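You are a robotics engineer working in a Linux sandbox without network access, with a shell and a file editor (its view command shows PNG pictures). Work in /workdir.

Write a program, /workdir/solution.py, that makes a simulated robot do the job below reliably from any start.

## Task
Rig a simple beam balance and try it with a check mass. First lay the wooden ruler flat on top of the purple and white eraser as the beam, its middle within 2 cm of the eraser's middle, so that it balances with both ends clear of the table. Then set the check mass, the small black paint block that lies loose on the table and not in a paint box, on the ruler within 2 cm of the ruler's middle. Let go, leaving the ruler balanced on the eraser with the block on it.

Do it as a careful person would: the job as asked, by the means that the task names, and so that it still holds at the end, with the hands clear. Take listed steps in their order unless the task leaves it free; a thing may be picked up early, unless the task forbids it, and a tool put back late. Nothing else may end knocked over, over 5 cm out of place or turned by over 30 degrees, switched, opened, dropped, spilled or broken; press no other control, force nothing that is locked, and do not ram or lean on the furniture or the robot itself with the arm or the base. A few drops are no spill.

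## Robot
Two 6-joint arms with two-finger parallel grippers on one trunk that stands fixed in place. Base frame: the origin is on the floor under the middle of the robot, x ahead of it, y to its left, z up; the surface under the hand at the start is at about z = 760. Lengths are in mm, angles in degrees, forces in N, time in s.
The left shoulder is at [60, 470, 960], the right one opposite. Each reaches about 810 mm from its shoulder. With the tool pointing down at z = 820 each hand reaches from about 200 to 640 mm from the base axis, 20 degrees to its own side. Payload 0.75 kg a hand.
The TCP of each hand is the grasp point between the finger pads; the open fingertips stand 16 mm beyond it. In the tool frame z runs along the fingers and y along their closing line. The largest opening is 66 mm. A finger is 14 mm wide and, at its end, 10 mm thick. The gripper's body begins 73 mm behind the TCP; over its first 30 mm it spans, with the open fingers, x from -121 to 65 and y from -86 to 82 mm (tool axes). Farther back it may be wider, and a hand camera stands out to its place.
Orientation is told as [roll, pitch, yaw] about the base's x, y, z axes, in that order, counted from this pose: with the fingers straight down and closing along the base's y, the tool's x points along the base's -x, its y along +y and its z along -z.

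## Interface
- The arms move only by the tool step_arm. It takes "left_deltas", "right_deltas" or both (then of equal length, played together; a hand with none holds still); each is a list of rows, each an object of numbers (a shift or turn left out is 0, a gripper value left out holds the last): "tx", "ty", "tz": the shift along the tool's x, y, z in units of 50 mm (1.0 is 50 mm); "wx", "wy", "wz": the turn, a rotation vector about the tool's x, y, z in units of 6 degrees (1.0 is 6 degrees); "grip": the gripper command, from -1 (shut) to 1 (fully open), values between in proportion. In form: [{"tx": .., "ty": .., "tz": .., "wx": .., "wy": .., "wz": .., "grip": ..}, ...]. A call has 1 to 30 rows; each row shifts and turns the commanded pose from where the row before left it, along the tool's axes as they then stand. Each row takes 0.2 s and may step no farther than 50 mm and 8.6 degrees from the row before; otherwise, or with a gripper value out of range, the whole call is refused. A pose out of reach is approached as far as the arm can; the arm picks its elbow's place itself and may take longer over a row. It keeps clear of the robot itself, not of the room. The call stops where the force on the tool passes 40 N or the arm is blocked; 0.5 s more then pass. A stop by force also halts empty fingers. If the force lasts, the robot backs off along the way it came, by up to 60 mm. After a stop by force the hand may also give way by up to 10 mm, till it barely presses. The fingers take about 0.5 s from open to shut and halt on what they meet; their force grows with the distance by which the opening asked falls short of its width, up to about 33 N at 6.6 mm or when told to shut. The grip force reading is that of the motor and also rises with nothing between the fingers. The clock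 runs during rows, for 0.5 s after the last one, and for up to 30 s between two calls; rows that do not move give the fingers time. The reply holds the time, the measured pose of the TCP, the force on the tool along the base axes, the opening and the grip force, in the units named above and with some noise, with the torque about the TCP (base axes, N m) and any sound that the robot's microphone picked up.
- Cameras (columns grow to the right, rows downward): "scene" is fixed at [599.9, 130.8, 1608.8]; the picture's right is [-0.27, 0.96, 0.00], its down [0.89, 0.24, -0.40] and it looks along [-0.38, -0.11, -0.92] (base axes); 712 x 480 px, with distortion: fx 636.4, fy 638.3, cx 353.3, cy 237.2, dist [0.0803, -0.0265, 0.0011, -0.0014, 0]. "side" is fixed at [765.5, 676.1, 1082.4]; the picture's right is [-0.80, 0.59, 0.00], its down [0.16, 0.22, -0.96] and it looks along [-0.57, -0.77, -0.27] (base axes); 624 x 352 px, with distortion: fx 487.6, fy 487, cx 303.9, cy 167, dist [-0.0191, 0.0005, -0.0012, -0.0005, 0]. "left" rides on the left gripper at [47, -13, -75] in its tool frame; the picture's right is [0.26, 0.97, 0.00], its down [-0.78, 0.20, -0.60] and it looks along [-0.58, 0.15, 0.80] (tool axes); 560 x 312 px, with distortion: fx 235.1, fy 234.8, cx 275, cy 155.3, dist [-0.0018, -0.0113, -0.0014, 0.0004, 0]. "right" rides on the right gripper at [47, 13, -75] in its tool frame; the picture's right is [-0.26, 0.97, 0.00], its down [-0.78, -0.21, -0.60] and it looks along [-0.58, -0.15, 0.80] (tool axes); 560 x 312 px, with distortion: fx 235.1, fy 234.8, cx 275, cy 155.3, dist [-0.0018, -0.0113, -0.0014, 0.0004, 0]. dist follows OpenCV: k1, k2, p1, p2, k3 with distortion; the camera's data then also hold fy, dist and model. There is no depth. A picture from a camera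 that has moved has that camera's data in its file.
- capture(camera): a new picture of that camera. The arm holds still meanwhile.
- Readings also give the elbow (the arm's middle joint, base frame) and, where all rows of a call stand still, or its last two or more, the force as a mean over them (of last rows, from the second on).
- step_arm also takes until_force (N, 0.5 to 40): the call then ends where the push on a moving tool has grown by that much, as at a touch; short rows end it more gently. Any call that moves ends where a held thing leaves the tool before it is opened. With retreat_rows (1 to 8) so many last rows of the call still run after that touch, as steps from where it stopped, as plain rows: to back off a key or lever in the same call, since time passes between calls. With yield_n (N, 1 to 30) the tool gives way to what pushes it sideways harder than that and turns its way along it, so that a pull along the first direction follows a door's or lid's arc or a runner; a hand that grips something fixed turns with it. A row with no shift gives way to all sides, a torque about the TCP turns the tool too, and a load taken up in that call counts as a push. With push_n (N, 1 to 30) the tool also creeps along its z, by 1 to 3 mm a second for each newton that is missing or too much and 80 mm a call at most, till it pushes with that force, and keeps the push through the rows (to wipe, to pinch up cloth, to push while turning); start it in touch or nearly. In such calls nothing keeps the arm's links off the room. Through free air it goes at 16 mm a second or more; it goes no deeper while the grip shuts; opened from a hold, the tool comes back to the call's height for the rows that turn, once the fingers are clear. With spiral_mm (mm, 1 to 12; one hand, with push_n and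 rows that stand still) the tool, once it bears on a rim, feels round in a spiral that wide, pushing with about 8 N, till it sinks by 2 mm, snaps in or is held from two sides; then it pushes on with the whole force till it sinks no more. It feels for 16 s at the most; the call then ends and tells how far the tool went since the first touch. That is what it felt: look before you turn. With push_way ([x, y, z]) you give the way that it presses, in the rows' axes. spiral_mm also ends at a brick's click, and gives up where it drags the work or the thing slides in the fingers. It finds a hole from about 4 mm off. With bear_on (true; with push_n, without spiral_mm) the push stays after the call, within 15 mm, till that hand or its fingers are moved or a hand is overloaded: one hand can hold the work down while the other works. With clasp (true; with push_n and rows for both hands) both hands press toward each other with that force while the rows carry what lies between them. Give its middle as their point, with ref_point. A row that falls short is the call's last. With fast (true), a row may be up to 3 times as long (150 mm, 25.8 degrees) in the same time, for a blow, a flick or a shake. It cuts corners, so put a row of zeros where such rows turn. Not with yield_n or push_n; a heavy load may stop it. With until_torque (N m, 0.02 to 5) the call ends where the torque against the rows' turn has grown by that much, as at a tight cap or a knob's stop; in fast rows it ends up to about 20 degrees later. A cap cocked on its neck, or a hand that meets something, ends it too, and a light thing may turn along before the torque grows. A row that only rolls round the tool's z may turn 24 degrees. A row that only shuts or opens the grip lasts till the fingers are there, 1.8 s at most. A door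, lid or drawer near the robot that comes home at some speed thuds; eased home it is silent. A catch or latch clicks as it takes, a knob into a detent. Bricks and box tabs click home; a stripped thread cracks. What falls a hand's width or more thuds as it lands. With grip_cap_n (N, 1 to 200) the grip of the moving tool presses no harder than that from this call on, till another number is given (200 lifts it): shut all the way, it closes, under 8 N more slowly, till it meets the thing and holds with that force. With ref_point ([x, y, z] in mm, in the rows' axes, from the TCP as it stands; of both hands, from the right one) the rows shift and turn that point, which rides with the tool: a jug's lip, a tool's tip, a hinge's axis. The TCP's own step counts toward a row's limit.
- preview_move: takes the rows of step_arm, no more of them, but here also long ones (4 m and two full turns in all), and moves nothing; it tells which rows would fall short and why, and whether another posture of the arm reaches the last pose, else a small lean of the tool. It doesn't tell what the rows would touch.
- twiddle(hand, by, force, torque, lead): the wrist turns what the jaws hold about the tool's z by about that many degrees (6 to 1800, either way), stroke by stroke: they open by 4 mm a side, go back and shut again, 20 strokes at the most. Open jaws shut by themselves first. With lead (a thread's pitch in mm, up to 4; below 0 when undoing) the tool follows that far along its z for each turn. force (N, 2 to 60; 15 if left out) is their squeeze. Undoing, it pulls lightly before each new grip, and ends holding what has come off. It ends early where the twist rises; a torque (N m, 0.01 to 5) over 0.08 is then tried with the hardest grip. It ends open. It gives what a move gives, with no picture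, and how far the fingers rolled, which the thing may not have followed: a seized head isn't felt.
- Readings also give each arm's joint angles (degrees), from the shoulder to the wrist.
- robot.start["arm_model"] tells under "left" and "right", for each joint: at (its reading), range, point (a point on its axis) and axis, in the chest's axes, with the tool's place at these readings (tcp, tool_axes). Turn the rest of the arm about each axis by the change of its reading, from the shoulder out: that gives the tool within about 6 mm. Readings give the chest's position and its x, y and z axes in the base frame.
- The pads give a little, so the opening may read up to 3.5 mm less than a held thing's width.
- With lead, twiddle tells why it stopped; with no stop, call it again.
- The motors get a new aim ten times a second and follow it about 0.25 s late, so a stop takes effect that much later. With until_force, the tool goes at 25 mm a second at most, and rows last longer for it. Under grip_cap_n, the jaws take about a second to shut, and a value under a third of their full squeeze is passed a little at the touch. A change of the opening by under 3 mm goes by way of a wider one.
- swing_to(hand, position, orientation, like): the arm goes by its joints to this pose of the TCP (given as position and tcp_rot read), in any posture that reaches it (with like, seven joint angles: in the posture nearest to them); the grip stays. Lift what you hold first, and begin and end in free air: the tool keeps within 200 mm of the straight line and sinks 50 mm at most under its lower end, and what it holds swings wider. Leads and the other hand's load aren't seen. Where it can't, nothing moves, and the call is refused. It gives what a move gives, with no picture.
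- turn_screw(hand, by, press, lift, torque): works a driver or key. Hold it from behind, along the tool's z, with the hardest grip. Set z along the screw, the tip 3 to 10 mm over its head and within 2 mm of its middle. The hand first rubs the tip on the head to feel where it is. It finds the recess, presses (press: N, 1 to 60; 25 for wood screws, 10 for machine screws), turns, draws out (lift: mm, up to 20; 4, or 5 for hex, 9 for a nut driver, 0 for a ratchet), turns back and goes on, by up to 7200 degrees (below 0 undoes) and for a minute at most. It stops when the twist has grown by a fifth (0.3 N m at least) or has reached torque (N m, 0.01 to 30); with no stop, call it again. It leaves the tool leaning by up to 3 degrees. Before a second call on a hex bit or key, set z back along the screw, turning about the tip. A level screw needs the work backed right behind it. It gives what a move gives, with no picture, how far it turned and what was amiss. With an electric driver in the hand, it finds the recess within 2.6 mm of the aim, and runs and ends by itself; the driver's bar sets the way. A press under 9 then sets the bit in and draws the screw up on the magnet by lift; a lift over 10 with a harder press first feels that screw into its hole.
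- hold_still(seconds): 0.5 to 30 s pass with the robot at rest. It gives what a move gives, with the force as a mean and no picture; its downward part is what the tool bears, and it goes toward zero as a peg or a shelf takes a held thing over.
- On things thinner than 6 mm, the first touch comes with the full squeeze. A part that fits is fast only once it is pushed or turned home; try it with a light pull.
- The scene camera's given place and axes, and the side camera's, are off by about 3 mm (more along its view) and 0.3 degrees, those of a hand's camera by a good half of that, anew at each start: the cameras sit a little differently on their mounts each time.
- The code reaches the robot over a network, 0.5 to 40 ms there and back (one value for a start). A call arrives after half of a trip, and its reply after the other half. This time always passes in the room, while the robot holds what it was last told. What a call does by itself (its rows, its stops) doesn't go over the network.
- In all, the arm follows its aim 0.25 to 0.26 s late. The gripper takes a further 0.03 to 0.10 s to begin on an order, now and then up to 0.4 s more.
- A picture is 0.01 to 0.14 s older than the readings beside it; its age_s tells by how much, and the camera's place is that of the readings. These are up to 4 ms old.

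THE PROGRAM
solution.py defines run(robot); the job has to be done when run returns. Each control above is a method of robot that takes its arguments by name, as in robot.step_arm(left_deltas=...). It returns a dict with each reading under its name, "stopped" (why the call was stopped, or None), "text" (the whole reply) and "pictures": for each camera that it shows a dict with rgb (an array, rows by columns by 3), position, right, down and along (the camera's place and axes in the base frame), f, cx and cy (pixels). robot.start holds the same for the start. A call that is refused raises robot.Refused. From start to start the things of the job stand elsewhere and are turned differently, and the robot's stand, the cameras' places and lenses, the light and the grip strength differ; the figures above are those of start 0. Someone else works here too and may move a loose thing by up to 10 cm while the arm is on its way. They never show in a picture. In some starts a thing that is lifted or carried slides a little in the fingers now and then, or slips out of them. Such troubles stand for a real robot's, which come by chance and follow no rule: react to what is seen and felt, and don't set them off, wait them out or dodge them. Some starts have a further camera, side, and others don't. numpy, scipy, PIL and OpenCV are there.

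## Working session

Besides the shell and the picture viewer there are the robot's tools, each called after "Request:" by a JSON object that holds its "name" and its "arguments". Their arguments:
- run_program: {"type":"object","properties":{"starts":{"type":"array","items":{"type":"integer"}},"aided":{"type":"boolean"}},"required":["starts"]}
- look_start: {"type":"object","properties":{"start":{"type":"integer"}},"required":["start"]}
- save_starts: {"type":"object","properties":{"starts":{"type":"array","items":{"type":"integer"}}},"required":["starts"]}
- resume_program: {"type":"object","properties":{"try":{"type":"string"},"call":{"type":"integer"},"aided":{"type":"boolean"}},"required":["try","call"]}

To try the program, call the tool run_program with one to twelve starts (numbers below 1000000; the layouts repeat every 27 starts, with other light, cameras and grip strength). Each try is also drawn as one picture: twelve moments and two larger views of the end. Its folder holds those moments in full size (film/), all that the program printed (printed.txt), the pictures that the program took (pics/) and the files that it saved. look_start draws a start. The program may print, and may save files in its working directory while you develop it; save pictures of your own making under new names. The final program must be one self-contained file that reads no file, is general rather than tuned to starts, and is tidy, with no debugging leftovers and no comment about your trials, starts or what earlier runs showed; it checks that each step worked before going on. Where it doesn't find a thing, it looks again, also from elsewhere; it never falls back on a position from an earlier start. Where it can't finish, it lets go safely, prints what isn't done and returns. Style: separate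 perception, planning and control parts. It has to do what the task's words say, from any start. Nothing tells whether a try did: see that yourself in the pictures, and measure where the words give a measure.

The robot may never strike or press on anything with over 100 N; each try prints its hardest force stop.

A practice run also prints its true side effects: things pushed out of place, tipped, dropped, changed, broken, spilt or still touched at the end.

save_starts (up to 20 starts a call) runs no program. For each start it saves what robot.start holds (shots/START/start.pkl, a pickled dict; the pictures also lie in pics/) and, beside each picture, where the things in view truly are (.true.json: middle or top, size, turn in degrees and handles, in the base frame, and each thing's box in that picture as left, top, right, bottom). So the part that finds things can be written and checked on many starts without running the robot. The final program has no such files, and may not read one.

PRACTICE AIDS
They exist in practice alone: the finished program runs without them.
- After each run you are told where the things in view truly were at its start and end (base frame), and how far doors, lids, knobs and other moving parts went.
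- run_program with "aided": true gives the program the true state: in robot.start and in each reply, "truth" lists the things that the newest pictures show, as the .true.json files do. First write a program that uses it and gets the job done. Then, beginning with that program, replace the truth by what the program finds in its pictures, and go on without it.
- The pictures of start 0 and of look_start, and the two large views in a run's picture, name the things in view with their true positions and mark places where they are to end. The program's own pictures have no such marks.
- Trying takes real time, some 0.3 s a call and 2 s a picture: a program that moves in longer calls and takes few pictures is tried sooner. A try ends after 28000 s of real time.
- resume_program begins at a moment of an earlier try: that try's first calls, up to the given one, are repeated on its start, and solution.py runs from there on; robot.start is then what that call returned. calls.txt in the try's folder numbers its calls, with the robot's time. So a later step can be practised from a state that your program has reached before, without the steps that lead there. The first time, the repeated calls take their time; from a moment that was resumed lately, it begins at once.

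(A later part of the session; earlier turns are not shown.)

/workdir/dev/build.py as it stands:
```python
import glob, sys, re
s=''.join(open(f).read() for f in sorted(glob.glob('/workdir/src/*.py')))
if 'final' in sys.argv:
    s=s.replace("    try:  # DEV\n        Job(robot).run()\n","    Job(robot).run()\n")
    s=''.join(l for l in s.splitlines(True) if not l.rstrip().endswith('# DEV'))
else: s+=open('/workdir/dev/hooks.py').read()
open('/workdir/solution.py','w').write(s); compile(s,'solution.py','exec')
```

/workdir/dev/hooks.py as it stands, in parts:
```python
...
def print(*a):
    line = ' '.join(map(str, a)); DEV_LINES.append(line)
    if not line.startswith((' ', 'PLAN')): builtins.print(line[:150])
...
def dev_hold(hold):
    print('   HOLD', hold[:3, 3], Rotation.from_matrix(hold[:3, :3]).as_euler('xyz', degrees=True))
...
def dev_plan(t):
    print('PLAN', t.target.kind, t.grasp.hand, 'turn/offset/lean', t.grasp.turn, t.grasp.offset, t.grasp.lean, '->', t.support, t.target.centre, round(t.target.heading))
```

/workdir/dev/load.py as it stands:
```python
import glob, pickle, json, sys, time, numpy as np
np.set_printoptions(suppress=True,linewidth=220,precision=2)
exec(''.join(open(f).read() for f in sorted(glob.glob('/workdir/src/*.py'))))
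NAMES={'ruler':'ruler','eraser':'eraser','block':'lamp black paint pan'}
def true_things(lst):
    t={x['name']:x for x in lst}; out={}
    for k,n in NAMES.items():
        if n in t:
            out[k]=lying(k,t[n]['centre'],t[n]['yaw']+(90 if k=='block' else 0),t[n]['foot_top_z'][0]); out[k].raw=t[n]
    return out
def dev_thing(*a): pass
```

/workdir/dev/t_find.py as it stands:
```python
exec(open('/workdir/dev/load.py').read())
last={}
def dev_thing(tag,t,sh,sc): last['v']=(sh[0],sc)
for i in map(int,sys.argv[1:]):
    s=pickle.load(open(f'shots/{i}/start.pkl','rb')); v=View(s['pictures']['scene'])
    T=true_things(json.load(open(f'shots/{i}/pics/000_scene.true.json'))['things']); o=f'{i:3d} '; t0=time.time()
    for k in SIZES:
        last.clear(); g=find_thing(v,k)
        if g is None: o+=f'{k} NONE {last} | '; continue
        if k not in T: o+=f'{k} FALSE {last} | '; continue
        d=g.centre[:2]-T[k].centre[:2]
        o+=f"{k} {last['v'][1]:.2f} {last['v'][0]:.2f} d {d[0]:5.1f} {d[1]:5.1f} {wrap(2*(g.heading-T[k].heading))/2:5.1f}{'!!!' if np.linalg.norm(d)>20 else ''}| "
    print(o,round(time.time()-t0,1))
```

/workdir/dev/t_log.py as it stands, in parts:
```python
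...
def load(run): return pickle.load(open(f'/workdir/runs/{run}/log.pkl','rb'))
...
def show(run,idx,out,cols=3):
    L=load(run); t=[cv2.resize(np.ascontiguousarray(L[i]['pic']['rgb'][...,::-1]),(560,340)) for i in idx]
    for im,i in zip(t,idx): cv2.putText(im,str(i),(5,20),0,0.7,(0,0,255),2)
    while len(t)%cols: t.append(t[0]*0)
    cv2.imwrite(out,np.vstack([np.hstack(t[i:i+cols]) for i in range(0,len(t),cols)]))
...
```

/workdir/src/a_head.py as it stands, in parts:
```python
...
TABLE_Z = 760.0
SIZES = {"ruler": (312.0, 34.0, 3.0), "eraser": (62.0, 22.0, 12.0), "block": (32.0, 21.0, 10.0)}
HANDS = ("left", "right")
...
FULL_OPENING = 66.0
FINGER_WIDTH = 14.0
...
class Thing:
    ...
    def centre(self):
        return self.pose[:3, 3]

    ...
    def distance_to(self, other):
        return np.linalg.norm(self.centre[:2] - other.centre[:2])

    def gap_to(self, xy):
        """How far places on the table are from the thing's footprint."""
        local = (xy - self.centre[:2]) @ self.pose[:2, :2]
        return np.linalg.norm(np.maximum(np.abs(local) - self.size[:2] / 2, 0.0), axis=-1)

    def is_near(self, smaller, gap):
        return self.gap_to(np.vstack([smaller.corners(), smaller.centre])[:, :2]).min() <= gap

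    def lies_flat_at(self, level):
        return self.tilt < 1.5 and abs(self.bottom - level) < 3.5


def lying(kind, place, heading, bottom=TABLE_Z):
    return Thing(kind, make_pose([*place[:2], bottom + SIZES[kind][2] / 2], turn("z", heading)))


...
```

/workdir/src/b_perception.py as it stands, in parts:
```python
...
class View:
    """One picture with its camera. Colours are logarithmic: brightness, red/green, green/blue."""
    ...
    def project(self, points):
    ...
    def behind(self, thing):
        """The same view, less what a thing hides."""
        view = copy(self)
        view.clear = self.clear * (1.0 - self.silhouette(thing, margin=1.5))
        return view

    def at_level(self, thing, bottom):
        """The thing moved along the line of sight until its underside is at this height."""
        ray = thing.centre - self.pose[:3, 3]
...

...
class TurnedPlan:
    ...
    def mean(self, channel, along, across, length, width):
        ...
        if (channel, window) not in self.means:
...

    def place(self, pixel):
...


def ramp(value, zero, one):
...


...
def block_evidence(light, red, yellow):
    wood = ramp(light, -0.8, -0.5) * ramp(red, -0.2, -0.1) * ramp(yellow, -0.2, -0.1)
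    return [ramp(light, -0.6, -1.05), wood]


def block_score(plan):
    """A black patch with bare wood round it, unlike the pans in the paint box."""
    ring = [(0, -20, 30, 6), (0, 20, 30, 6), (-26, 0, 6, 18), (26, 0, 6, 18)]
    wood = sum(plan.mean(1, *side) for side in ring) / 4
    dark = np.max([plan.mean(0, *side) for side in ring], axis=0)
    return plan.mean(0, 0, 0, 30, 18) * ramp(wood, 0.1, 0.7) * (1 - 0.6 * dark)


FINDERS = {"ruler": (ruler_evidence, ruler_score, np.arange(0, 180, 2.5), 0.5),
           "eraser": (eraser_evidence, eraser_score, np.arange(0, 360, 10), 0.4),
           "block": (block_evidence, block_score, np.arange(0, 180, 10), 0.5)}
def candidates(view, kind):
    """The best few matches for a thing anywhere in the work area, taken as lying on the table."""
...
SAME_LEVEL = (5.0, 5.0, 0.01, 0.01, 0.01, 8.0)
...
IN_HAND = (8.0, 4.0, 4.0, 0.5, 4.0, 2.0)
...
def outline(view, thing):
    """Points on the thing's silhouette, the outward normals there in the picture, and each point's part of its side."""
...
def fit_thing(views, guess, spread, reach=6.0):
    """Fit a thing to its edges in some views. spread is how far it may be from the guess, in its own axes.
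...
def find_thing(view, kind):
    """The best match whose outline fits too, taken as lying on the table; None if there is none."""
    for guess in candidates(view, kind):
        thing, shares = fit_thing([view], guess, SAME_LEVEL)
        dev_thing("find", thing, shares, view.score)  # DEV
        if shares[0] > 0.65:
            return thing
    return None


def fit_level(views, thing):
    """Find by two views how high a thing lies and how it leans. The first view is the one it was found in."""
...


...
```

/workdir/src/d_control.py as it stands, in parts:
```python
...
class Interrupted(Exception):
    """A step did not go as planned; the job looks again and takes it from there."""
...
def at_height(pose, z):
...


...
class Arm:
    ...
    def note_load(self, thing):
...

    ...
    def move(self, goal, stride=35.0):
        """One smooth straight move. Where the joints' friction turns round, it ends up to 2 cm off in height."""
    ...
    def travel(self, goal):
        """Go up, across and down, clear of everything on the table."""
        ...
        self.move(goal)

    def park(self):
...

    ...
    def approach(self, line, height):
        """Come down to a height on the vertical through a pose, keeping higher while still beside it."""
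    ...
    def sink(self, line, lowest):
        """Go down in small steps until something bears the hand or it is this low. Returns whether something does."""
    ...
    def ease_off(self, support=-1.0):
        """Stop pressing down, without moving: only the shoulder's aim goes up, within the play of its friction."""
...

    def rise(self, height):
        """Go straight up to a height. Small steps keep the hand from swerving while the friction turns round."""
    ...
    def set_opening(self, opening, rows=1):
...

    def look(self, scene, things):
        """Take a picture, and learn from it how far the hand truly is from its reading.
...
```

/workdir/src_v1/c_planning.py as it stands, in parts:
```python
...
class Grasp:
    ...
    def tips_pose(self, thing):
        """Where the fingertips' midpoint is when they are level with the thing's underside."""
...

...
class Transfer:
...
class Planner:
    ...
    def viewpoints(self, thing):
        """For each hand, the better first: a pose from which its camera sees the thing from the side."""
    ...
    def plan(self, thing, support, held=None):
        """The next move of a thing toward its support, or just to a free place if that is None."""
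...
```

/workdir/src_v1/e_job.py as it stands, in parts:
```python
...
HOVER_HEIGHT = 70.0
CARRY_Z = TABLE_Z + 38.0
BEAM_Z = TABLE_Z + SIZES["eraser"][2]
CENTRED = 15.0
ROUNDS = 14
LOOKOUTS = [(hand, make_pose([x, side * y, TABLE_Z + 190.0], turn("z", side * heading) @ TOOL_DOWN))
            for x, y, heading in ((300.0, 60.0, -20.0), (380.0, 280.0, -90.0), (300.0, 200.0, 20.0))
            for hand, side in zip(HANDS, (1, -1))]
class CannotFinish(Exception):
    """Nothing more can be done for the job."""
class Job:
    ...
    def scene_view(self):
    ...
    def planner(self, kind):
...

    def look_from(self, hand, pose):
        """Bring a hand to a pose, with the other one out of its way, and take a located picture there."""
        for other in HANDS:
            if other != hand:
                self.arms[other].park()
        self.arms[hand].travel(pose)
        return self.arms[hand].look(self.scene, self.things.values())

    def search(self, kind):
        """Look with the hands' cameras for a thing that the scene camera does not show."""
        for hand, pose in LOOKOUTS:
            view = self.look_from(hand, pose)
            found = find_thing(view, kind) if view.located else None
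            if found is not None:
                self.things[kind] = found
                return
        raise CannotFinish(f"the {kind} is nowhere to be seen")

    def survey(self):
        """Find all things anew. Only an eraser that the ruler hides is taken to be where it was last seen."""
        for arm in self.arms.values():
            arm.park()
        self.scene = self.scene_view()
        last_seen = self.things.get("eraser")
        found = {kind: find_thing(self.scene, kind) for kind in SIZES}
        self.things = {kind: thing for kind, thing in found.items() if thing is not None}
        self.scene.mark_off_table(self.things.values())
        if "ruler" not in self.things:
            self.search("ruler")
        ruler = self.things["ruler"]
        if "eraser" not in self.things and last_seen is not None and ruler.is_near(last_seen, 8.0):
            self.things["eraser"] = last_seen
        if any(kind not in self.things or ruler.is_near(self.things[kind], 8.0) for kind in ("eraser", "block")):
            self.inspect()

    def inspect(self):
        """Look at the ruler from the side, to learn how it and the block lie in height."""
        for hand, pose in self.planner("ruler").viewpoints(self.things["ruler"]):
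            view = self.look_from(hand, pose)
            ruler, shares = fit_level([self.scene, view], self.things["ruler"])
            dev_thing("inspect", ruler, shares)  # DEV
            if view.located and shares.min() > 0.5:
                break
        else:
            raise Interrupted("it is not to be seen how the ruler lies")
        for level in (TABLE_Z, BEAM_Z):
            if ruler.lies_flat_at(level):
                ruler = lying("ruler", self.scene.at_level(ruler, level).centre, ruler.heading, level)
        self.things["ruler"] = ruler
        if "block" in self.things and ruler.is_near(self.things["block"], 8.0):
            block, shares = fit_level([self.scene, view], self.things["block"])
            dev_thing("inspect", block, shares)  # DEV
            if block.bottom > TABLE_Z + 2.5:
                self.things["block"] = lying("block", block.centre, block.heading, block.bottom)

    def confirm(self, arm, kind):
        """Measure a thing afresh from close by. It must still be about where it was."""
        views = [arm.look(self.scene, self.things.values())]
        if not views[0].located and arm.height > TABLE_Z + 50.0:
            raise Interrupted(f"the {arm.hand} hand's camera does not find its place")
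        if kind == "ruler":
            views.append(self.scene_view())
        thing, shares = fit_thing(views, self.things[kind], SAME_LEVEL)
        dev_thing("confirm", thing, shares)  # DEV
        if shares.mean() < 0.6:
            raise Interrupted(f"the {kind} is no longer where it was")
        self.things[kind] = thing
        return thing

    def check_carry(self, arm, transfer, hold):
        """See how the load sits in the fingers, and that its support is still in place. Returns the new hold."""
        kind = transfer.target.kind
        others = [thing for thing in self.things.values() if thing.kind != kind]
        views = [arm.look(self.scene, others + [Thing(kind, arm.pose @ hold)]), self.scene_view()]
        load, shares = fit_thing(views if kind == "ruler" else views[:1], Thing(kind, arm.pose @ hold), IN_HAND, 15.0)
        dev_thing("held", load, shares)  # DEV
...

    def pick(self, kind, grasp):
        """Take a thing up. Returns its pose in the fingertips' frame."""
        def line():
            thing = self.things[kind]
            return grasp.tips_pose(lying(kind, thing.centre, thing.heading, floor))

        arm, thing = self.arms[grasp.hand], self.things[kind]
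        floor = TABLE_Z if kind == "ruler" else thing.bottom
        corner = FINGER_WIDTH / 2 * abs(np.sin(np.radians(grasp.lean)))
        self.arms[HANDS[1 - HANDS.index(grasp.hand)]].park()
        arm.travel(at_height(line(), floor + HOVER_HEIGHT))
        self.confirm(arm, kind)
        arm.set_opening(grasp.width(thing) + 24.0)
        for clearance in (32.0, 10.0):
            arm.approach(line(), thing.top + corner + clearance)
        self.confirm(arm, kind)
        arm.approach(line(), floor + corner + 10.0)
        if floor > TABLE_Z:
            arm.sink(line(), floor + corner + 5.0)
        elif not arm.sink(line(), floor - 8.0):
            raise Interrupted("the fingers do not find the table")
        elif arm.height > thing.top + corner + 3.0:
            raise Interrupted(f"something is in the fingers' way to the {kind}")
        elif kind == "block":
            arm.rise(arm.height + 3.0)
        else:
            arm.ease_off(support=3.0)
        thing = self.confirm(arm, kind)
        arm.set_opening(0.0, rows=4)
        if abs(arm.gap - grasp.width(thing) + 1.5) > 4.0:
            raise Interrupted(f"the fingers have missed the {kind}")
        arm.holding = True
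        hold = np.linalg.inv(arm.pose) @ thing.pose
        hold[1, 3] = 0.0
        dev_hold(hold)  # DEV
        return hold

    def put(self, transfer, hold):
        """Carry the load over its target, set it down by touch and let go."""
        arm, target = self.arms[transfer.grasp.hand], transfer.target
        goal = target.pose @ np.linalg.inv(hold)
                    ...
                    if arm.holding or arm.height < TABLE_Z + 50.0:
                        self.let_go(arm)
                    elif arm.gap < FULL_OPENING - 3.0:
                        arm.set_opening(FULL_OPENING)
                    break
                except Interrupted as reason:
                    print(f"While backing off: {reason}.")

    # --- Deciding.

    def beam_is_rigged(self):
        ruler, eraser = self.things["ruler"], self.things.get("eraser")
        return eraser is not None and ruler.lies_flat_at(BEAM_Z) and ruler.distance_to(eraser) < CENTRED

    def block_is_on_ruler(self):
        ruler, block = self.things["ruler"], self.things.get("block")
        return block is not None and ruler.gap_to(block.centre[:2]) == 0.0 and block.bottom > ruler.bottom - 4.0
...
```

View /workdir/v/log.png

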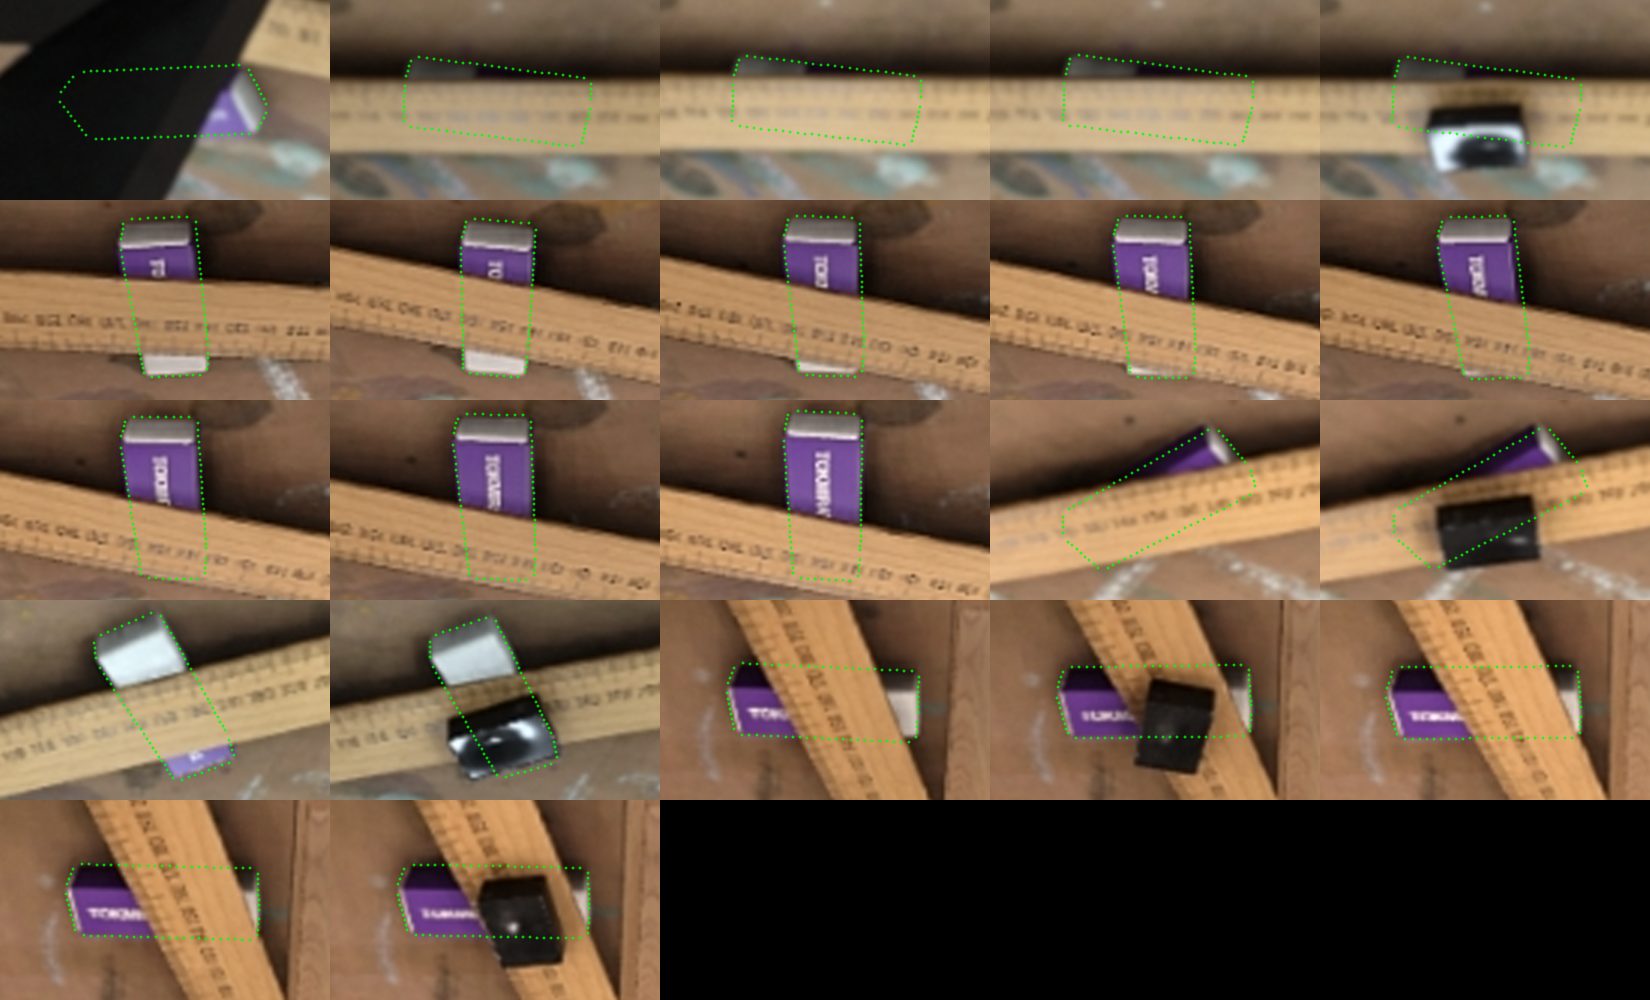

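```bash
cd /workdir && python3 - <<'EOF'
def sub(path, old, new):
    s=open(path).read(); assert s.count(old)==1,(path,old,s.count(old)); open(path,'w').write(s.replace(old,new))
def between(path, start, end, new):
    s=open(path).read(); a=s.index(start); b=s.index(end,a) if end else len(s); open(path,'w').write(s[:a]+new+s[b:])
A='src/a_head.py'; B='src/b_perception.py'; D='src/d_control.py'; E='src/e_job.py'
sub(E,'ROUNDS = 14','ROUNDS = 25')
between(E,'    def search(self','    def survey(','''    def search(self, kind):
        """Look with the hands' cameras for a thing that the scene camera does not show."""
        for hand, pose in LOOKOUTS:
            try:
                view = self.look_from(hand, pose)
            except Interrupted as reason:
                print(f"Looking from elsewhere: {reason}.")
                continue
            found = find_thing(view, kind)
            if found is not None:
                if kind == "block":
                    raised = view.at_level(found, self.things["ruler"].top)
                    found = raised if self.things["ruler"].gap_to(raised.centre[:2]) == 0.0 else found
                self.things[kind] = found
                return
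        raise CannotFinish(f"the {kind} is nowhere to be seen")

''')
between(E,'    def inspect(self','    def pick(','''    def inspect(self):
        """Look at the ruler from the side, to learn how high it lies and what is under it and on it."""
        for hand, pose in self.planner("ruler").viewpoints(self.things["ruler"]):
            views = [self.scene, self.look_from(hand, pose)]
            ruler, shares = fit_level(views, self.things["ruler"])
            dev_thing("inspect", ruler, shares)  # DEV
            if shares.min() > 0.5:
                break
        else:
            raise Interrupted("it is not to be seen how the ruler lies")
        for level in (TABLE_Z, BEAM_Z):
            if ruler.lies_flat_at(level):
                ruler = lying("ruler", self.scene.at_level(ruler, level).centre, ruler.heading, level)
        self.things["ruler"] = ruler
        if "eraser" in self.things:
            eraser, shares = fit_thing([view.behind(ruler) for view in views], self.things["eraser"], SAME_LEVEL)
            dev_thing("inspect", eraser, shares)  # DEV
            if shares.min() > 0.7:
                self.things["eraser"] = eraser
        if "block" in self.things and ruler.is_near(self.things["block"], 8.0):
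            block, shares = fit_level(views, self.things["block"])
            dev_thing("inspect", block, shares)  # DEV
            if block.bottom > TABLE_Z + 2.5:
                self.things["block"] = lying("block", block.centre, block.heading, block.bottom)

    def confirm(self, arm, kind, least_share=0.6):
        """Measure a thing afresh from close by. It must still be about where it was."""
        views = [arm.look(self.scene, self.things.values())]
        if kind == "ruler":
            views.append(self.scene_view())
        thing, shares = fit_thing(views, self.things[kind], SAME_LEVEL)
        dev_thing("confirm", thing, shares)  # DEV
        if shares.mean() < least_share:
            raise Interrupted(f"the {kind} is no longer where it was")
        self.things[kind] = thing
        return thing

    def check_carry(self, arm, support):
        """See how a carried ruler sits in the fingers, and that the load's support is still in place."""
        others = [thing for thing in self.things.values() if thing.kind != arm.load.kind]
        views = [arm.look(self.scene, others), self.scene_view()]
        if arm.load.kind == "ruler":
            ruler, shares = fit_thing(views, arm.carried, IN_HAND, reach=15.0)
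            dev_thing("held", ruler, shares)  # DEV
            if shares.mean() > 0.6:
                arm.note_load(ruler)
                dev_hold(arm.load.pose)  # DEV
            for view in views:
                eraser, known = find_thing(view.behind(ruler), "eraser"), self.things.get("eraser")
                if eraser is not None and (known is None or eraser.distance_to(known) > 8.0):
                    self.things["eraser"] = eraser
                    raise Interrupted("the eraser has been moved")
        elif support == "ruler":
            beam, shares = fit_thing(views, self.things["ruler"], SAME_LEVEL)
            dev_thing("beam", beam, shares)  # DEV
            if shares.mean() < 0.6:
                del self.things["ruler"]
                raise Interrupted("the ruler is no longer where it was")

    # --- Handling.

''')
between(E,'    def pick(','    # --- Deciding.','''    def pick(self, kind, grasp):
        """Take a thing up. On the table, the fingers feel their way down to it."""
        def line():
            return grasp.tips_pose(lying(kind, self.things[kind].centre, self.things[kind].heading, floor))

        arm, thing = self.arms[grasp.hand], self.things[kind]
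        floor = TABLE_Z if kind == "ruler" else thing.bottom
        corner = FINGER_WIDTH / 2 * abs(np.sin(np.radians(grasp.lean)))
        self.clear_way_for(grasp.hand)
        arm.travel(at_height(line(), floor + HOVER_HEIGHT))
        self.confirm(arm, kind)
        arm.set_opening(grasp.width(thing) + 24.0)
        for clearance in (32.0, 10.0):
            arm.approach(line(), thing.top + corner + clearance)
        self.confirm(arm, kind)
        arm.approach(line(), floor + corner + 10.0)
        if floor > TABLE_Z:
            arm.sink(line(), arm.table_z + floor - TABLE_Z + corner + 4.0)
        elif not arm.sink(line(), floor - 8.0):
            raise Interrupted("the fingers do not find the table")
        elif arm.height > floor + corner + 8.0:
            raise Interrupted(f"something is in the fingers' way to the {kind}")
        else:
            arm.table_z = arm.height - corner
            if kind == "block":
                arm.rise(arm.height + 3.0)
            else:
                arm.ease_off(support=3.0)
        thing = self.confirm(arm, kind, least_share=0.6 if kind == "ruler" else 0.35)
        arm.set_opening(0.0, rows=4)
        if abs(arm.gap - grasp.width(thing) + 1.5) > 4.0:
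            raise Interrupted(f"the fingers have missed the {kind}")
        arm.note_load(thing)
        arm.load.pose[1, 3] = 0.0
        dev_hold(arm.load.pose)  # DEV

    def put(self, transfer):
        """Carry the load low over the table to its target, lower it without pressing and let go."""
        def goal():
            return transfer.target.pose @ np.linalg.inv(arm.load.pose)

        arm = self.arms[transfer.grasp.hand]
        carrying = goal()[2, 3] + CARRY_Z - transfer.target.bottom
        arm.rise(carrying)
        arm.move(at_height(goal(), carrying), stride=20.0)
        for clearance in (12.0, 7.0):
            self.check_carry(arm, transfer.support)
            arm.approach(goal(), max(goal()[2, 3], TABLE_Z) + clearance)
        if arm.sink(goal(), goal()[2, 3] + 1.5):
            arm.ease_off()
        print("   released", arm.pose[:3, 3] - goal()[:3, 3])  # DEV
        self.let_go(arm)

    @staticmethod
    def let_go(arm):
        width = arm.gap
        arm.set_opening(width + 8.0, rows=2)
        arm.set_opening(width + 24.0, rows=2)
        arm.rise(arm.height + 50.0)
        arm.set_opening(FULL_OPENING)

    def shift(self, kind, support):
        """Move a thing onto its support or a stage nearer to it; without a support, to a free place."""
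        origin = self.things[kind]
        transfer = self.planner(kind).plan(origin, self.things.get(support))
        if transfer is None:
            raise CannotFinish(f"neither hand can move the {kind}")
        dev_plan(transfer)  # DEV
        grasp, arm = transfer.grasp, self.arms[transfer.grasp.hand]
        self.pick(kind, grasp)
        for _ in range(4):
            try:
                return self.put(transfer)
            except Interrupted as reason:
                if arm.load is None:
                    raise
                print(f"Planning anew: {reason}.")
            transfer = None
            if support in self.things:
                transfer = self.planner(kind).plan(arm.carried, self.things[support], grasp)
            if transfer is None:
                transfer = Transfer(grasp, lying(kind, origin.centre, origin.heading), "table")
            dev_plan(transfer)  # DEV
        raise Interrupted(f"the {kind} cannot be set down as planned")

    def back_off(self):
        """Set down what a hand still holds, where it is, and raise the open hands."""
        for arm in self.arms.values():
            for _ in range(3):
                try:
                    if arm.load is not None:
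                        arm.sink(arm.pose, TABLE_Z - 5.0)
                    if arm.load is not None or arm.height < TABLE_Z + 50.0:
                        arm.ease_off()
                        self.let_go(arm)
                    elif arm.gap < FULL_OPENING - 3.0:
                        arm.set_opening(FULL_OPENING)
                    break
                except Interrupted as reason:
                    print(f"While backing off: {reason}.")

''')
between(E,'    def look_from(','    def search(','''    def clear_way_for(self, hand):
        self.arms[HANDS[1 - HANDS.index(hand)]].park()

    def look_from(self, hand, pose):
        self.clear_way_for(hand)
        self.arms[hand].travel(pose)
        return self.arms[hand].look(self.scene, self.things.values())

''')
sub(B,'if shares[0] > 0.65:','if shares[0] > 0.55:')
sub(B,'np.arange(0, 180, 2.5), 0.5)','np.arange(0, 180, 2.5), 0.4)')
EOF
cat > dev/t_false.py <<'EOF'
exec(open('/workdir/dev/load.py').read())
for k in FINDERS: FINDERS[k]=(*FINDERS[k][:3],0.15)
for i in map(int,sys.argv[1:]):
    s=pickle.load(open(f'shots/{i}/start.pkl','rb')); v=View(s['pictures']['scene']); o=f'{i:3d} '
    for k in SIZES:
        o+=k+' '
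        for n,g in enumerate(candidates(v,k)):
            t,sh=fit_thing([v],g,SAME_LEVEL); o+=f'{v.score:.2f}/{sh[0]:.2f} '
        o+='| '
    print(o,flush=True)
EOF
(python3 dev/t_false.py $(seq 0 19) > v/f1.txt &  python3 dev/t_false.py $(seq 20 39) > v/f2.txt; wait); cat v/f1.txt v/f2.txt
```

```text
  0 ruler 0.72/1.00 | eraser 0.85/1.00 | block 1.00/0.85 0.69/0.46 0.58/0.46 | 
  1 ruler 0.85/1.00 0.16/0.25 | eraser 0.87/0.88 | block 1.00/1.00 0.77/0.65 0.67/0.41 | 
  2 ruler 0.63/0.65 0.20/0.45 | eraser 0.84/1.00 | block 0.98/1.00 0.59/0.63 0.58/0.52 | 
  3 ruler 1.00/1.00 | eraser 0.88/1.00 | block 0.89/1.00 0.57/0.61 0.51/0.52 | 
  4 ruler 0.97/0.97 | eraser 0.82/1.00 | block 0.98/1.00 0.71/0.48 0.64/0.31 | 
  5 ruler 1.00/0.99 | eraser 0.86/0.98 | block 0.99/1.00 0.62/0.37 0.58/0.67 | 
  6 ruler 1.00/1.00 | eraser 0.86/1.00 | block 0.98/1.00 0.60/0.43 0.52/0.61 | 
  7 ruler 1.00/1.00 | eraser 0.88/0.98 | block 1.00/1.00 0.62/0.48 0.55/0.48 | 
  8 ruler 1.00/0.98 | eraser 0.87/0.94 | block 0.96/0.96 0.70/0.29 0.62/0.48 | 
  9 ruler 1.00/1.00 | eraser 0.85/1.00 | block 1.00/1.00 0.77/0.73 0.65/0.76 | 
 10 ruler 0.81/0.99 0.15/0.39 | eraser 0.86/1.00 | block 0.96/1.00 0.81/0.52 0.59/0.52 | 
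 11 ruler 1.00/1.00 | eraser 0.85/0.91 | block 0.87/1.00 0.75/0.44 0.59/0.30 | 
 12 ruler 0.74/1.00 0.19/0.25 | eraser 0.83/0.98 | block 0.94/1.00 0.56/0.60 0.54/0.44 | 
 13 ruler 0.67/0.99 | eraser 0.87/1.00 | block 0.99/0.98 0.71/0.46 0.64/0.60 | 
 14 ruler 0.79/1.00 | eraser 0.83/1.00 | block 1.00/0.85 0.54/0.42 0.54/0.85 | 
 15 ruler 0.95/0.99 | eraser 0.83/1.00 | block 0.98/1.00 0.85/0.61 0.74/0.63 | 
 16 ruler 1.00/1.00 | eraser 0.83/1.00 | block 0.97/1.00 0.64/0.38 0.62/0.33 | 
 17 ruler 1.00/1.00 | eraser 0.85/1.00 | block 0.90/1.00 0.63/0.56 0.59/0.60 | 
 18 ruler 0.70/1.00 0.16/0.25 0.15/0.32 | eraser 0.81/1.00 | block 1.00/0.96 0.68/0.79 0.60/0.46 | 
 19 ruler 1.00/0.97 | eraser 0.84/1.00 | block 1.00/1.00 0.61/0.41 0.59/0.50 | 
 20 ruler 0.74/1.00 | eraser 0.83/1.00 | block 0.98/0.96 0.67/0.46 0.62/0.52 | 
 21 ruler 0.99/1.00 | eraser 0.84/1.00 | block 0.97/1.00 0.67/0.37 0.66/0.46 | 
 22 ruler 0.93/1.00 | eraser 0.81/0.98 | block 0.82/1.00 0.80/0.43 0.67/0.63 | 
 23 ruler 1.00/1.00 | eraser 0.85/0.77 | block 0.90/1.00 0.69/0.42 0.62/0.50 | 
 24 ruler 1.00/1.00 | eraser 0.85/1.00 | block 0.97/0.96 0.85/0.75 0.59/0.63 | 
 25 ruler 1.00/1.00 | eraser 0.85/1.00 | block 1.00/1.00 0.85/0.52 0.68/0.46 | 
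 26 ruler 0.64/1.00 | eraser 0.91/1.00 | block 0.87/0.46 0.73/0.59 0.69/0.38 | 
 27 ruler 0.68/1.00 0.17/0.88 | eraser 0.86/1.00 | block 1.00/0.90 0.68/0.75 0.54/0.44 | 
 28 ruler 0.85/1.00 | eraser 0.86/1.00 | block 0.99/1.00 0.63/0.65 0.54/0.40 | 
 29 ruler 0.63/0.91 | eraser 0.88/1.00 | block 0.99/0.94 0.73/0.79 0.56/0.48 | 
 30 ruler 1.00/1.00 | eraser 0.82/1.00 | block 0.84/1.00 0.59/0.58 0.57/0.47 | 
 31 ruler 0.72/0.99 | eraser 0.85/1.00 | block 0.89/0.83 0.87/0.65 0.52/0.60 | 
 32 ruler 1.00/0.99 | eraser 0.83/1.00 | block 0.99/1.00 0.72/0.40 0.70/0.35 | 
 33 ruler 1.00/1.00 | eraser 0.88/1.00 | block 1.00/0.94 0.63/0.28 0.54/0.43 | 
 34 ruler 1.00/1.00 | eraser 0.86/1.00 | block 0.99/0.98 0.60/0.48 0.54/0.30 | 
 35 ruler 0.98/0.96 | eraser 0.84/1.00 | block 0.96/1.00 0.54/0.29 0.53/0.58 | 
 36 ruler 1.00/1.00 | eraser 0.87/1.00 | block 1.00/1.00 0.68/0.48 0.62/0.42 | 
 37 ruler 0.99/0.99 | eraser 0.87/1.00 | block 0.97/1.00 0.68/0.54 0.59/0.40 | 
 38 ruler 1.00/1.00 | eraser 0.87/1.00 | block 0.83/1.00 0.62/0.35 0.62/0.38 | 
 39 ruler 0.72/1.00 | eraser 0.87/0.98 | block 1.00/1.00 0.82/0.67 0.57/0.75 | 
```

```bash
cd /workdir && cat > dev/t_cand.py <<'EOF'
exec(open('/workdir/dev/load.py').read())
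rows=[]
for i in map(int,sys.argv[1:]):
    s=pickle.load(open(f'shots/{i}/start.pkl','rb')); v=View(s['pictures']['scene']); ims=[]
    T=true_things(json.load(open(f'shots/{i}/pics/000_scene.true.json'))['things'])
    for g in candidates(v,'block'):
        t,sh=fit_thing([v],g,SAME_LEVEL); c=v.project(t.centre); z=4
        im=cv2.resize(np.ascontiguousarray(v.rgb[...,::-1].astype(np.uint8)),None,fx=z,fy=z,interpolation=cv2.INTER_CUBIC)
        for p in v.project(outline(v,t)[0]): cv2.circle(im,tuple((p*z+1.5).astype(int)),1,(0,255,0),-1)
        im=cv2.getRectSubPix(im,(260,220),(float(c[0]*z),float(c[1]*z)))
        d=t.distance_to(T['block']) if 'block' in T else 999
        cv2.putText(im,f'{i} {v.score:.2f}/{sh[0]:.2f} d{d:.0f}',(3,16),0,0.55,(0,255,255),2); ims.append(im)
    while len(ims)<3: ims.append(ims[0]*0)
    rows.append(np.hstack(ims))
if len(rows)%2: rows.append(rows[0]*0)
cv2.imwrite('/workdir/v/log.png',np.vstack([np.hstack(rows[i:i+2]) for i in range(0,len(rows),2)]))
EOF
python3 dev/t_cand.py 26 22 31 24 15 9 29 14 25 39; python3 dev/t_find.py 2 26
```

```text
  2 ruler 0.63 0.65 d -21.6 -101.3  -0.2!!!| eraser 0.84 1.00 d   2.2   4.8   0.3| block 0.98 1.00 d   1.1   5.2  -0.7|  5.1
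 26 ruler 0.64 1.00 d   8.0  -1.3   0.3| eraser 0.91 1.00 d   9.0  -1.0  -0.7| block 0.73 0.59 d -102.6 616.7 -31.2!!!|  4.4
```

View /workdir/v/log.png

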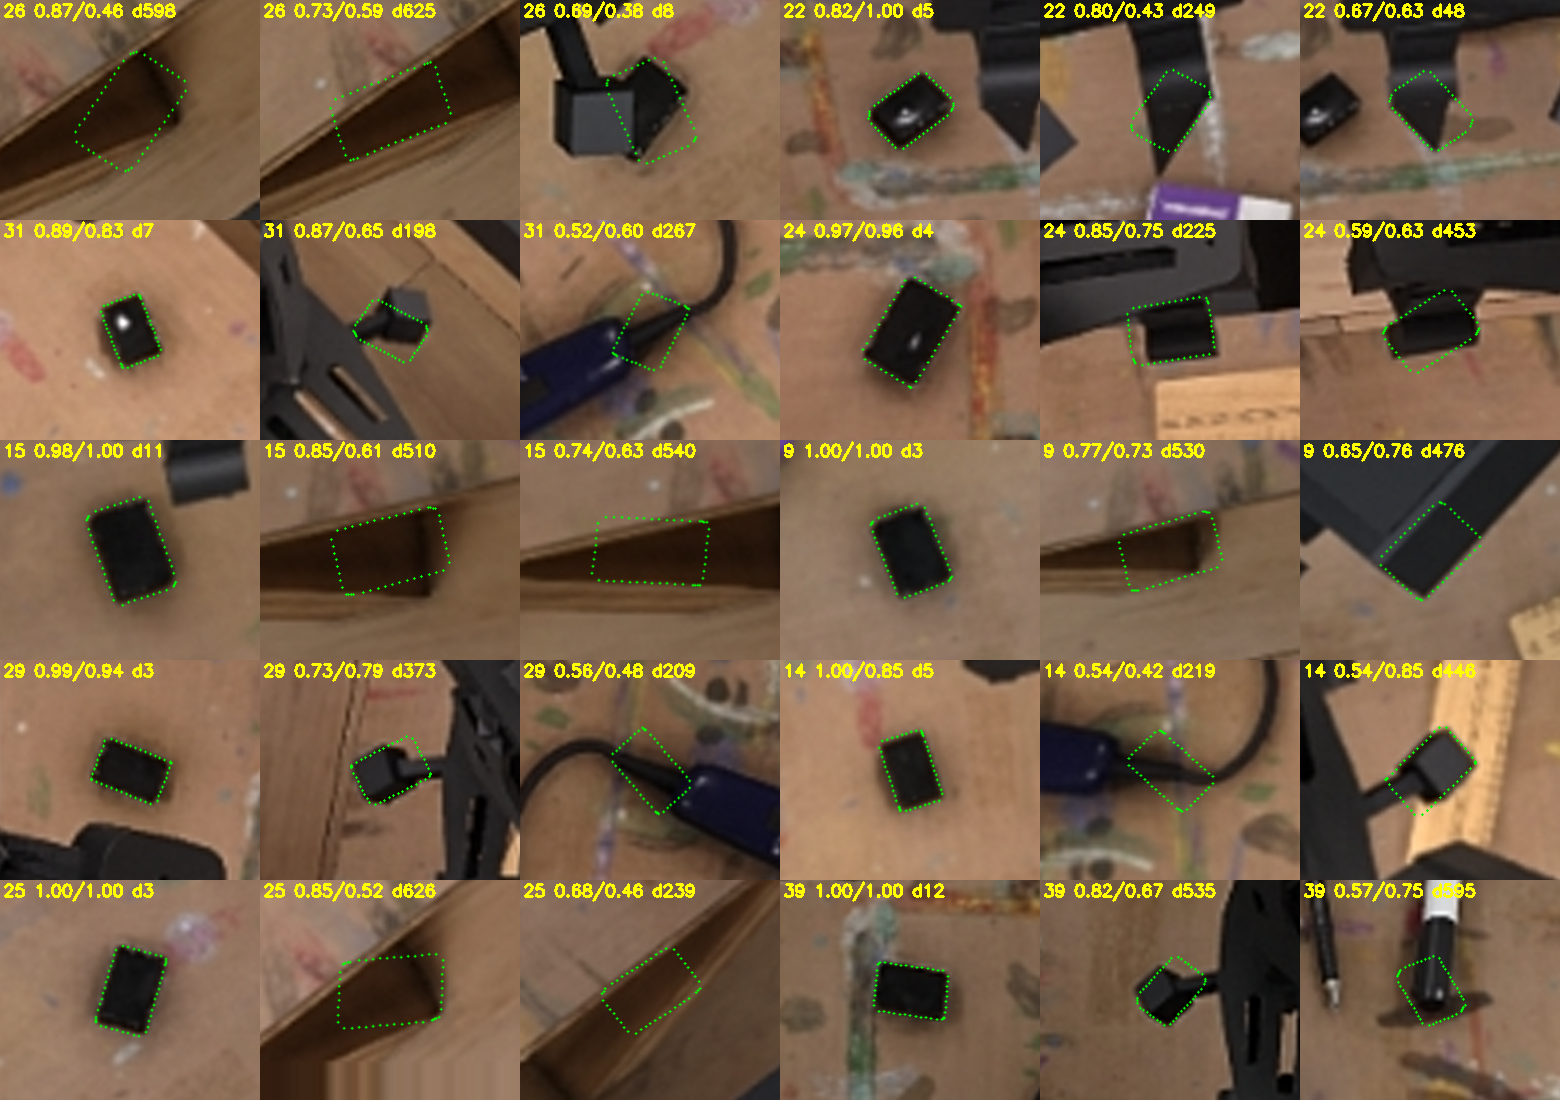

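```bash
cd /workdir && python3 - <<'EOF'
def sub(path, old, new):
    s=open(path).read(); assert s.count(old)==1,(path,old,s.count(old)); open(path,'w').write(s.replace(old,new))
B='src/b_perception.py'
sub(B,'''    return [ramp(light, -0.6, -1.05), wood]
''','''    return [ramp(light, -0.6, -1.05), wood, ramp(light, -0.6, -1.05) * ramp(red + yellow, 0.3, 0.0)]
''')
sub(B,'return plan.mean(0, 0, 0, 30, 18) * ramp(wood','return plan.mean(2, 0, 0, 30, 18) * ramp(wood')
sub(B,'''FINDERS = {"ruler": (ruler_evidence, ruler_score, np.arange(0, 180, 2.5), 0.4),
           "eraser": (eraser_evidence, eraser_score, np.arange(0, 360, 10), 0.4),
           "block": (block_evidence, block_score, np.arange(0, 180, 10), 0.5)}
''','''FINDERS = {"ruler": (ruler_evidence, ruler_score, np.arange(0, 180, 2.5), 0.4),
           "eraser": (eraser_evidence, eraser_score, np.arange(0, 360, 10), 0.4),
           "block": (block_evidence, block_score, np.arange(0, 180, 10), 0.5)}
LEAST_OUTLINE = {"ruler": 0.55, "eraser": 0.65, "block": 0.7}
''')
sub(B,'if shares[0] > 0.55:','if shares[0] > LEAST_OUTLINE[kind]:')
EOF
sed -i 's/    for k in SIZES:/    for k in (os.environ.get("K") or "ruler eraser block").split():/; 1a import os' dev/t_false.py
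(K=block python3 dev/t_false.py $(seq 0 19) > v/f1.txt &  K=block python3 dev/t_false.py $(seq 20 39) > v/f2.txt; wait); paste v/f1.txt v/f2.txt
```

```text
  0 block 1.00/0.85 0.69/0.46 0.58/0.67 | 	 20 block 0.98/0.96 0.66/0.46 0.62/0.52 | 
  1 block 0.99/1.00 0.71/0.65 0.65/0.81 | 	 21 block 0.97/1.00 0.67/0.37 0.63/0.46 | 
  2 block 0.98/1.00 0.59/0.63 0.58/0.52 | 	 22 block 0.80/1.00 0.80/0.43 0.67/0.63 | 
  3 block 0.86/1.00 0.53/0.61 0.51/0.52 | 	 23 block 0.90/1.00 0.69/0.42 0.62/0.50 | 
  4 block 0.98/1.00 0.71/0.48 0.59/0.63 | 	 24 block 0.97/1.00 0.83/0.75 0.59/0.63 | 
  5 block 0.99/1.00 0.59/0.37 0.58/0.67 | 	 25 block 0.99/1.00 0.59/0.48 0.52/0.52 | 
  6 block 0.98/1.00 0.60/0.43 0.51/0.61 | 	 26 block 0.68/0.37 0.61/0.31 0.53/0.63 | 
  7 block 0.98/1.00 0.58/0.48 0.54/0.44 | 	 27 block 1.00/0.90 0.53/0.44 0.53/0.76 | 
  8 block 0.96/0.96 0.61/0.48 0.60/0.33 | 	 28 block 0.99/1.00 0.61/0.65 0.51/0.29 | 
  9 block 1.00/1.00 0.65/0.76 0.55/0.40 | 	 29 block 0.97/0.93 0.65/0.79 0.53/0.48 | 
 10 block 0.95/1.00 0.76/0.52 0.59/0.52 | 	 30 block 0.83/1.00 0.59/0.58 0.57/0.47 | 
 11 block 0.87/1.00 0.72/0.40 0.59/0.44 | 	 31 block 0.87/0.83 0.85/0.65 0.51/0.42 | 
 12 block 0.93/1.00 0.52/0.60 0.52/0.44 | 	 32 block 0.98/1.00 0.56/0.29 0.55/0.65 | 
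 13 block 0.99/0.98 0.52/0.70 0.52/0.31 | 	 33 block 0.99/0.94 0.59/0.28 0.54/0.43 | 
 14 block 0.99/0.85 0.53/0.42 0.50/0.85 | 	 34 block 0.97/0.98 0.59/0.48 0.51/0.46 | 
 15 block 0.98/1.00 0.60/0.40 0.57/0.33 | 	 35 block 0.95/1.00 0.52/0.29 0.52/0.58 | 
 16 block 0.96/1.00 0.62/0.33 0.59/0.58 | 	 36 block 1.00/1.00 0.52/0.56 0.49/0.31 | 
 17 block 0.90/1.00 0.62/0.56 0.56/0.50 | 	 37 block 0.97/1.00 0.64/0.54 0.58/0.40 | 
 18 block 0.98/0.96 0.59/0.46 0.59/0.83 | 	 38 block 0.81/1.00 0.61/0.38 0.59/0.48 | 
 19 block 1.00/1.00 0.61/0.41 0.59/0.50 | 	 39 block 1.00/1.00 0.75/0.70 0.56/0.75 | 
```

```bash
cd /workdir && python3 dev/build.py && python3 -m pyflakes solution.py 2>/dev/null | head
```

```text
(no output)
```

Request:
{"name": "run_program", "arguments": {"starts": [2,26,13], "aided": true}}

```text
start 2: the program ran to its end; ended at 340 s after 223 calls; force stops 0; side effects: none; picture: runs/007_start2/film.png
truly, at the start (base frame, mm): ruler middle [377.0, 104.0, 761.0], turned -102.0 degrees; eraser middle [478.0, 99.0, 766.0], turned 176.0 degrees; lamp black paint pan middle [433.0, -121.0, 765.0], turned -101.0 degrees; wide wash brush middle [650.0, 280.0, 765.0], turned 78.0 degrees
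truly, at the end (base frame, mm): ruler middle [478.0, 100.0, 773.0], turned 176.0 degrees; eraser middle [478.0, 99.0, 766.0], turned 176.0 degrees; lamp black paint pan middle [476.0, 100.0, 779.0], turned -100.0 degrees
truly, parts that move: dryer heat switch slides from 0 (shut) to 16 (open) mm: 16 at the start, 16 to 16 on the way, 16 at the end; dryer filter lid turns from 0 (shut) to 110 (open) degrees: -0 at the start, -0 to -0 on the way, -0 at the end; dryer speed switch slides from 0 (shut) to 16 (open) mm: -0 at the start, -0 to -0 on the way, -0 at the end; cool shot button slides from 0 (shut) to 4 (open) mm: -0 at the start, -0 to -0 on the way, -0 at the end
Looking again: the ruler is no longer where it was.
Done: the ruler is balanced 1 mm off the eraser's middle, with the block 2 mm off its own.

start 26: the program ran to its end; ended at 297 s after 192 calls; force stops 0; side effects: none; picture: runs/007_start26/film.png
truly, at the start (base frame, mm): ruler middle [366.0, 221.0, 761.0], turned -175.0 degrees; eraser middle [377.0, 95.0, 766.0], turned -89.0 degrees; lamp black paint pan middle [350.0, -166.0, 765.0], turned -163.0 degrees; dryer heat switch middle [652.0, -145.0, 801.0], slid to 16.0 (shut 0.0, open 16.0); dryer speed switch middle [672.0, -149.0, 805.0], slid to -0.0 (shut 0.0, open 16.0); wide wash brush middle [600.0, 330.0, 765.0], turned 78.0 degrees; cool shot button middle [705.0, -139.0, 791.0], slid to -0.0 (shut 0.0, open 4.0)
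truly, at the end (base frame, mm): ruler middle [377.0, 97.0, 773.0], turned -105.0 degrees; eraser middle [377.0, 95.0, 766.0], turned -89.0 degrees; lamp black paint pan middle [375.0, 94.0, 779.0], turned -29.0 degrees; dryer cord middle [642.0, -521.0, 766.0]; wide wash brush middle [600.0, 330.0, 765.0], turned 78.0 degrees
truly, parts that move: dryer heat switch slides from 0 (shut) to 16 (open) mm: 16 at the start, 16 to 16 on the way, 16 at the end; dryer speed switch slides from 0 (shut) to 16 (open) mm: -0 at the start, -0 to -0 on the way, -0 at the end; cool shot button slides from 0 (shut) to 4 (open) mm: -0 at the start, -0 to -0 on the way, -0 at the end; dryer filter lid turns from 0 (shut) to 110 (open) degrees: -0 at the start, -0 to -0 on the way, -0 at the end
Looking again: the ruler is no longer where it was.
Looking again: the left hand has lost its load.
Done: the ruler is balanced 1 mm off the eraser's middle, with the block 2 mm off its own.

start 13: the program ran to its end; ended at 661 s after 220 calls; force stops 0; side effects: none; picture: runs/007_start13/film.png
truly, at the start (base frame, mm): ruler middle [367.0, 97.0, 761.0], turned -161.0 degrees; eraser middle [312.0, -34.0, 766.0], turned 114.0 degrees; lamp black paint pan middle [318.0, -179.0, 765.0], turned -133.0 degrees; dryer heat switch middle [652.0, -245.0, 801.0], slid to 16.0 (shut 0.0, open 16.0); dryer speed switch middle [672.0, -249.0, 805.0], slid to -0.0 (shut 0.0, open 16.0); wide wash brush middle [600.0, 230.0, 765.0], turned 78.0 degrees; cool shot button middle [705.0, -239.0, 791.0], slid to -0.0 (shut 0.0, open 4.0); dryer filter lid middle [725.0, -336.0, 807.0], turned to -0.0 degrees (shut 0.0, open 110.0); hair dryer middle [706.0, -205.0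, 806.0], turned -114.0 degrees
truly, at the end (base frame, mm): ruler middle [420.0, 151.0, 761.0], turned -158.0 degrees; eraser middle [312.0, -34.0, 766.0], turned 114.0 degrees; lamp black paint pan middle [318.0, -179.0, 765.0], turned -133.0 degrees; pencil middle [600.0, 430.0, 764.0], turned -78.0 degrees; dryer cord middle [642.0, -621.0, 766.0]; pen middle [650.0, 420.0, 765.0], turned -85.0 degrees
truly, parts that move: dryer heat switch slides from 0 (shut) to 16 (open) mm: 16 at the start, 16 to 16 on the way, 16 at the end; dryer speed switch slides from 0 (shut) to 16 (open) mm: -0 at the start, -0 to -0 on the way, -0 at the end; cool shot button slides from 0 (shut) to 4 (open) mm: -0 at the start, -0 to -0 on the way, -0 at the end; dryer filter lid turns from 0 (shut) to 110 (open) degrees: -0 at the start, -0 to -0 on the way, -0 at the end
Looking again: the ruler is no longer where it was.
Looking again: the ruler is no longer where it was.
Looking again: the ruler is no longer where it was.
Looking again: the ruler is no longer where it was.
Looking again: the ruler is no longer where it was.
Looking again: the ruler is no longer where it was.
Looking again: the ruler is no longer where it was.
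Looking again: the ruler is no longer where it was.
Looking again: the ruler is no longer where it was.
Looking again: the ruler is no longer where it was.
Looking again: the ruler is no longer where it was.
Looking again: the ruler is no longer where it was.
Looking again: the ruler is no longer where it was.
Looking again: the ruler is no longer where it was.
Looking again: the ruler is no longer where it was.
Looking again: the ruler is no longer where it was.
Looking again: the ruler is no longer where it was.
Looking again: the ruler is no longer where it was.
Looking again: the ruler is no longer where it was.
Looking again: the ruler is no longer where it was.
Looking again: the ruler is no longer where it was.
Looking again: the ruler is no longer where it was.
Looking again: the ruler is no longer where it was.
Looking again: the ruler is no longer where it was.
Looking again: the ruler is no longer where it was.
Not done, as too many attempts have gone wrong: the ruler is not balanced on the eraser, nor the block set on it.
```

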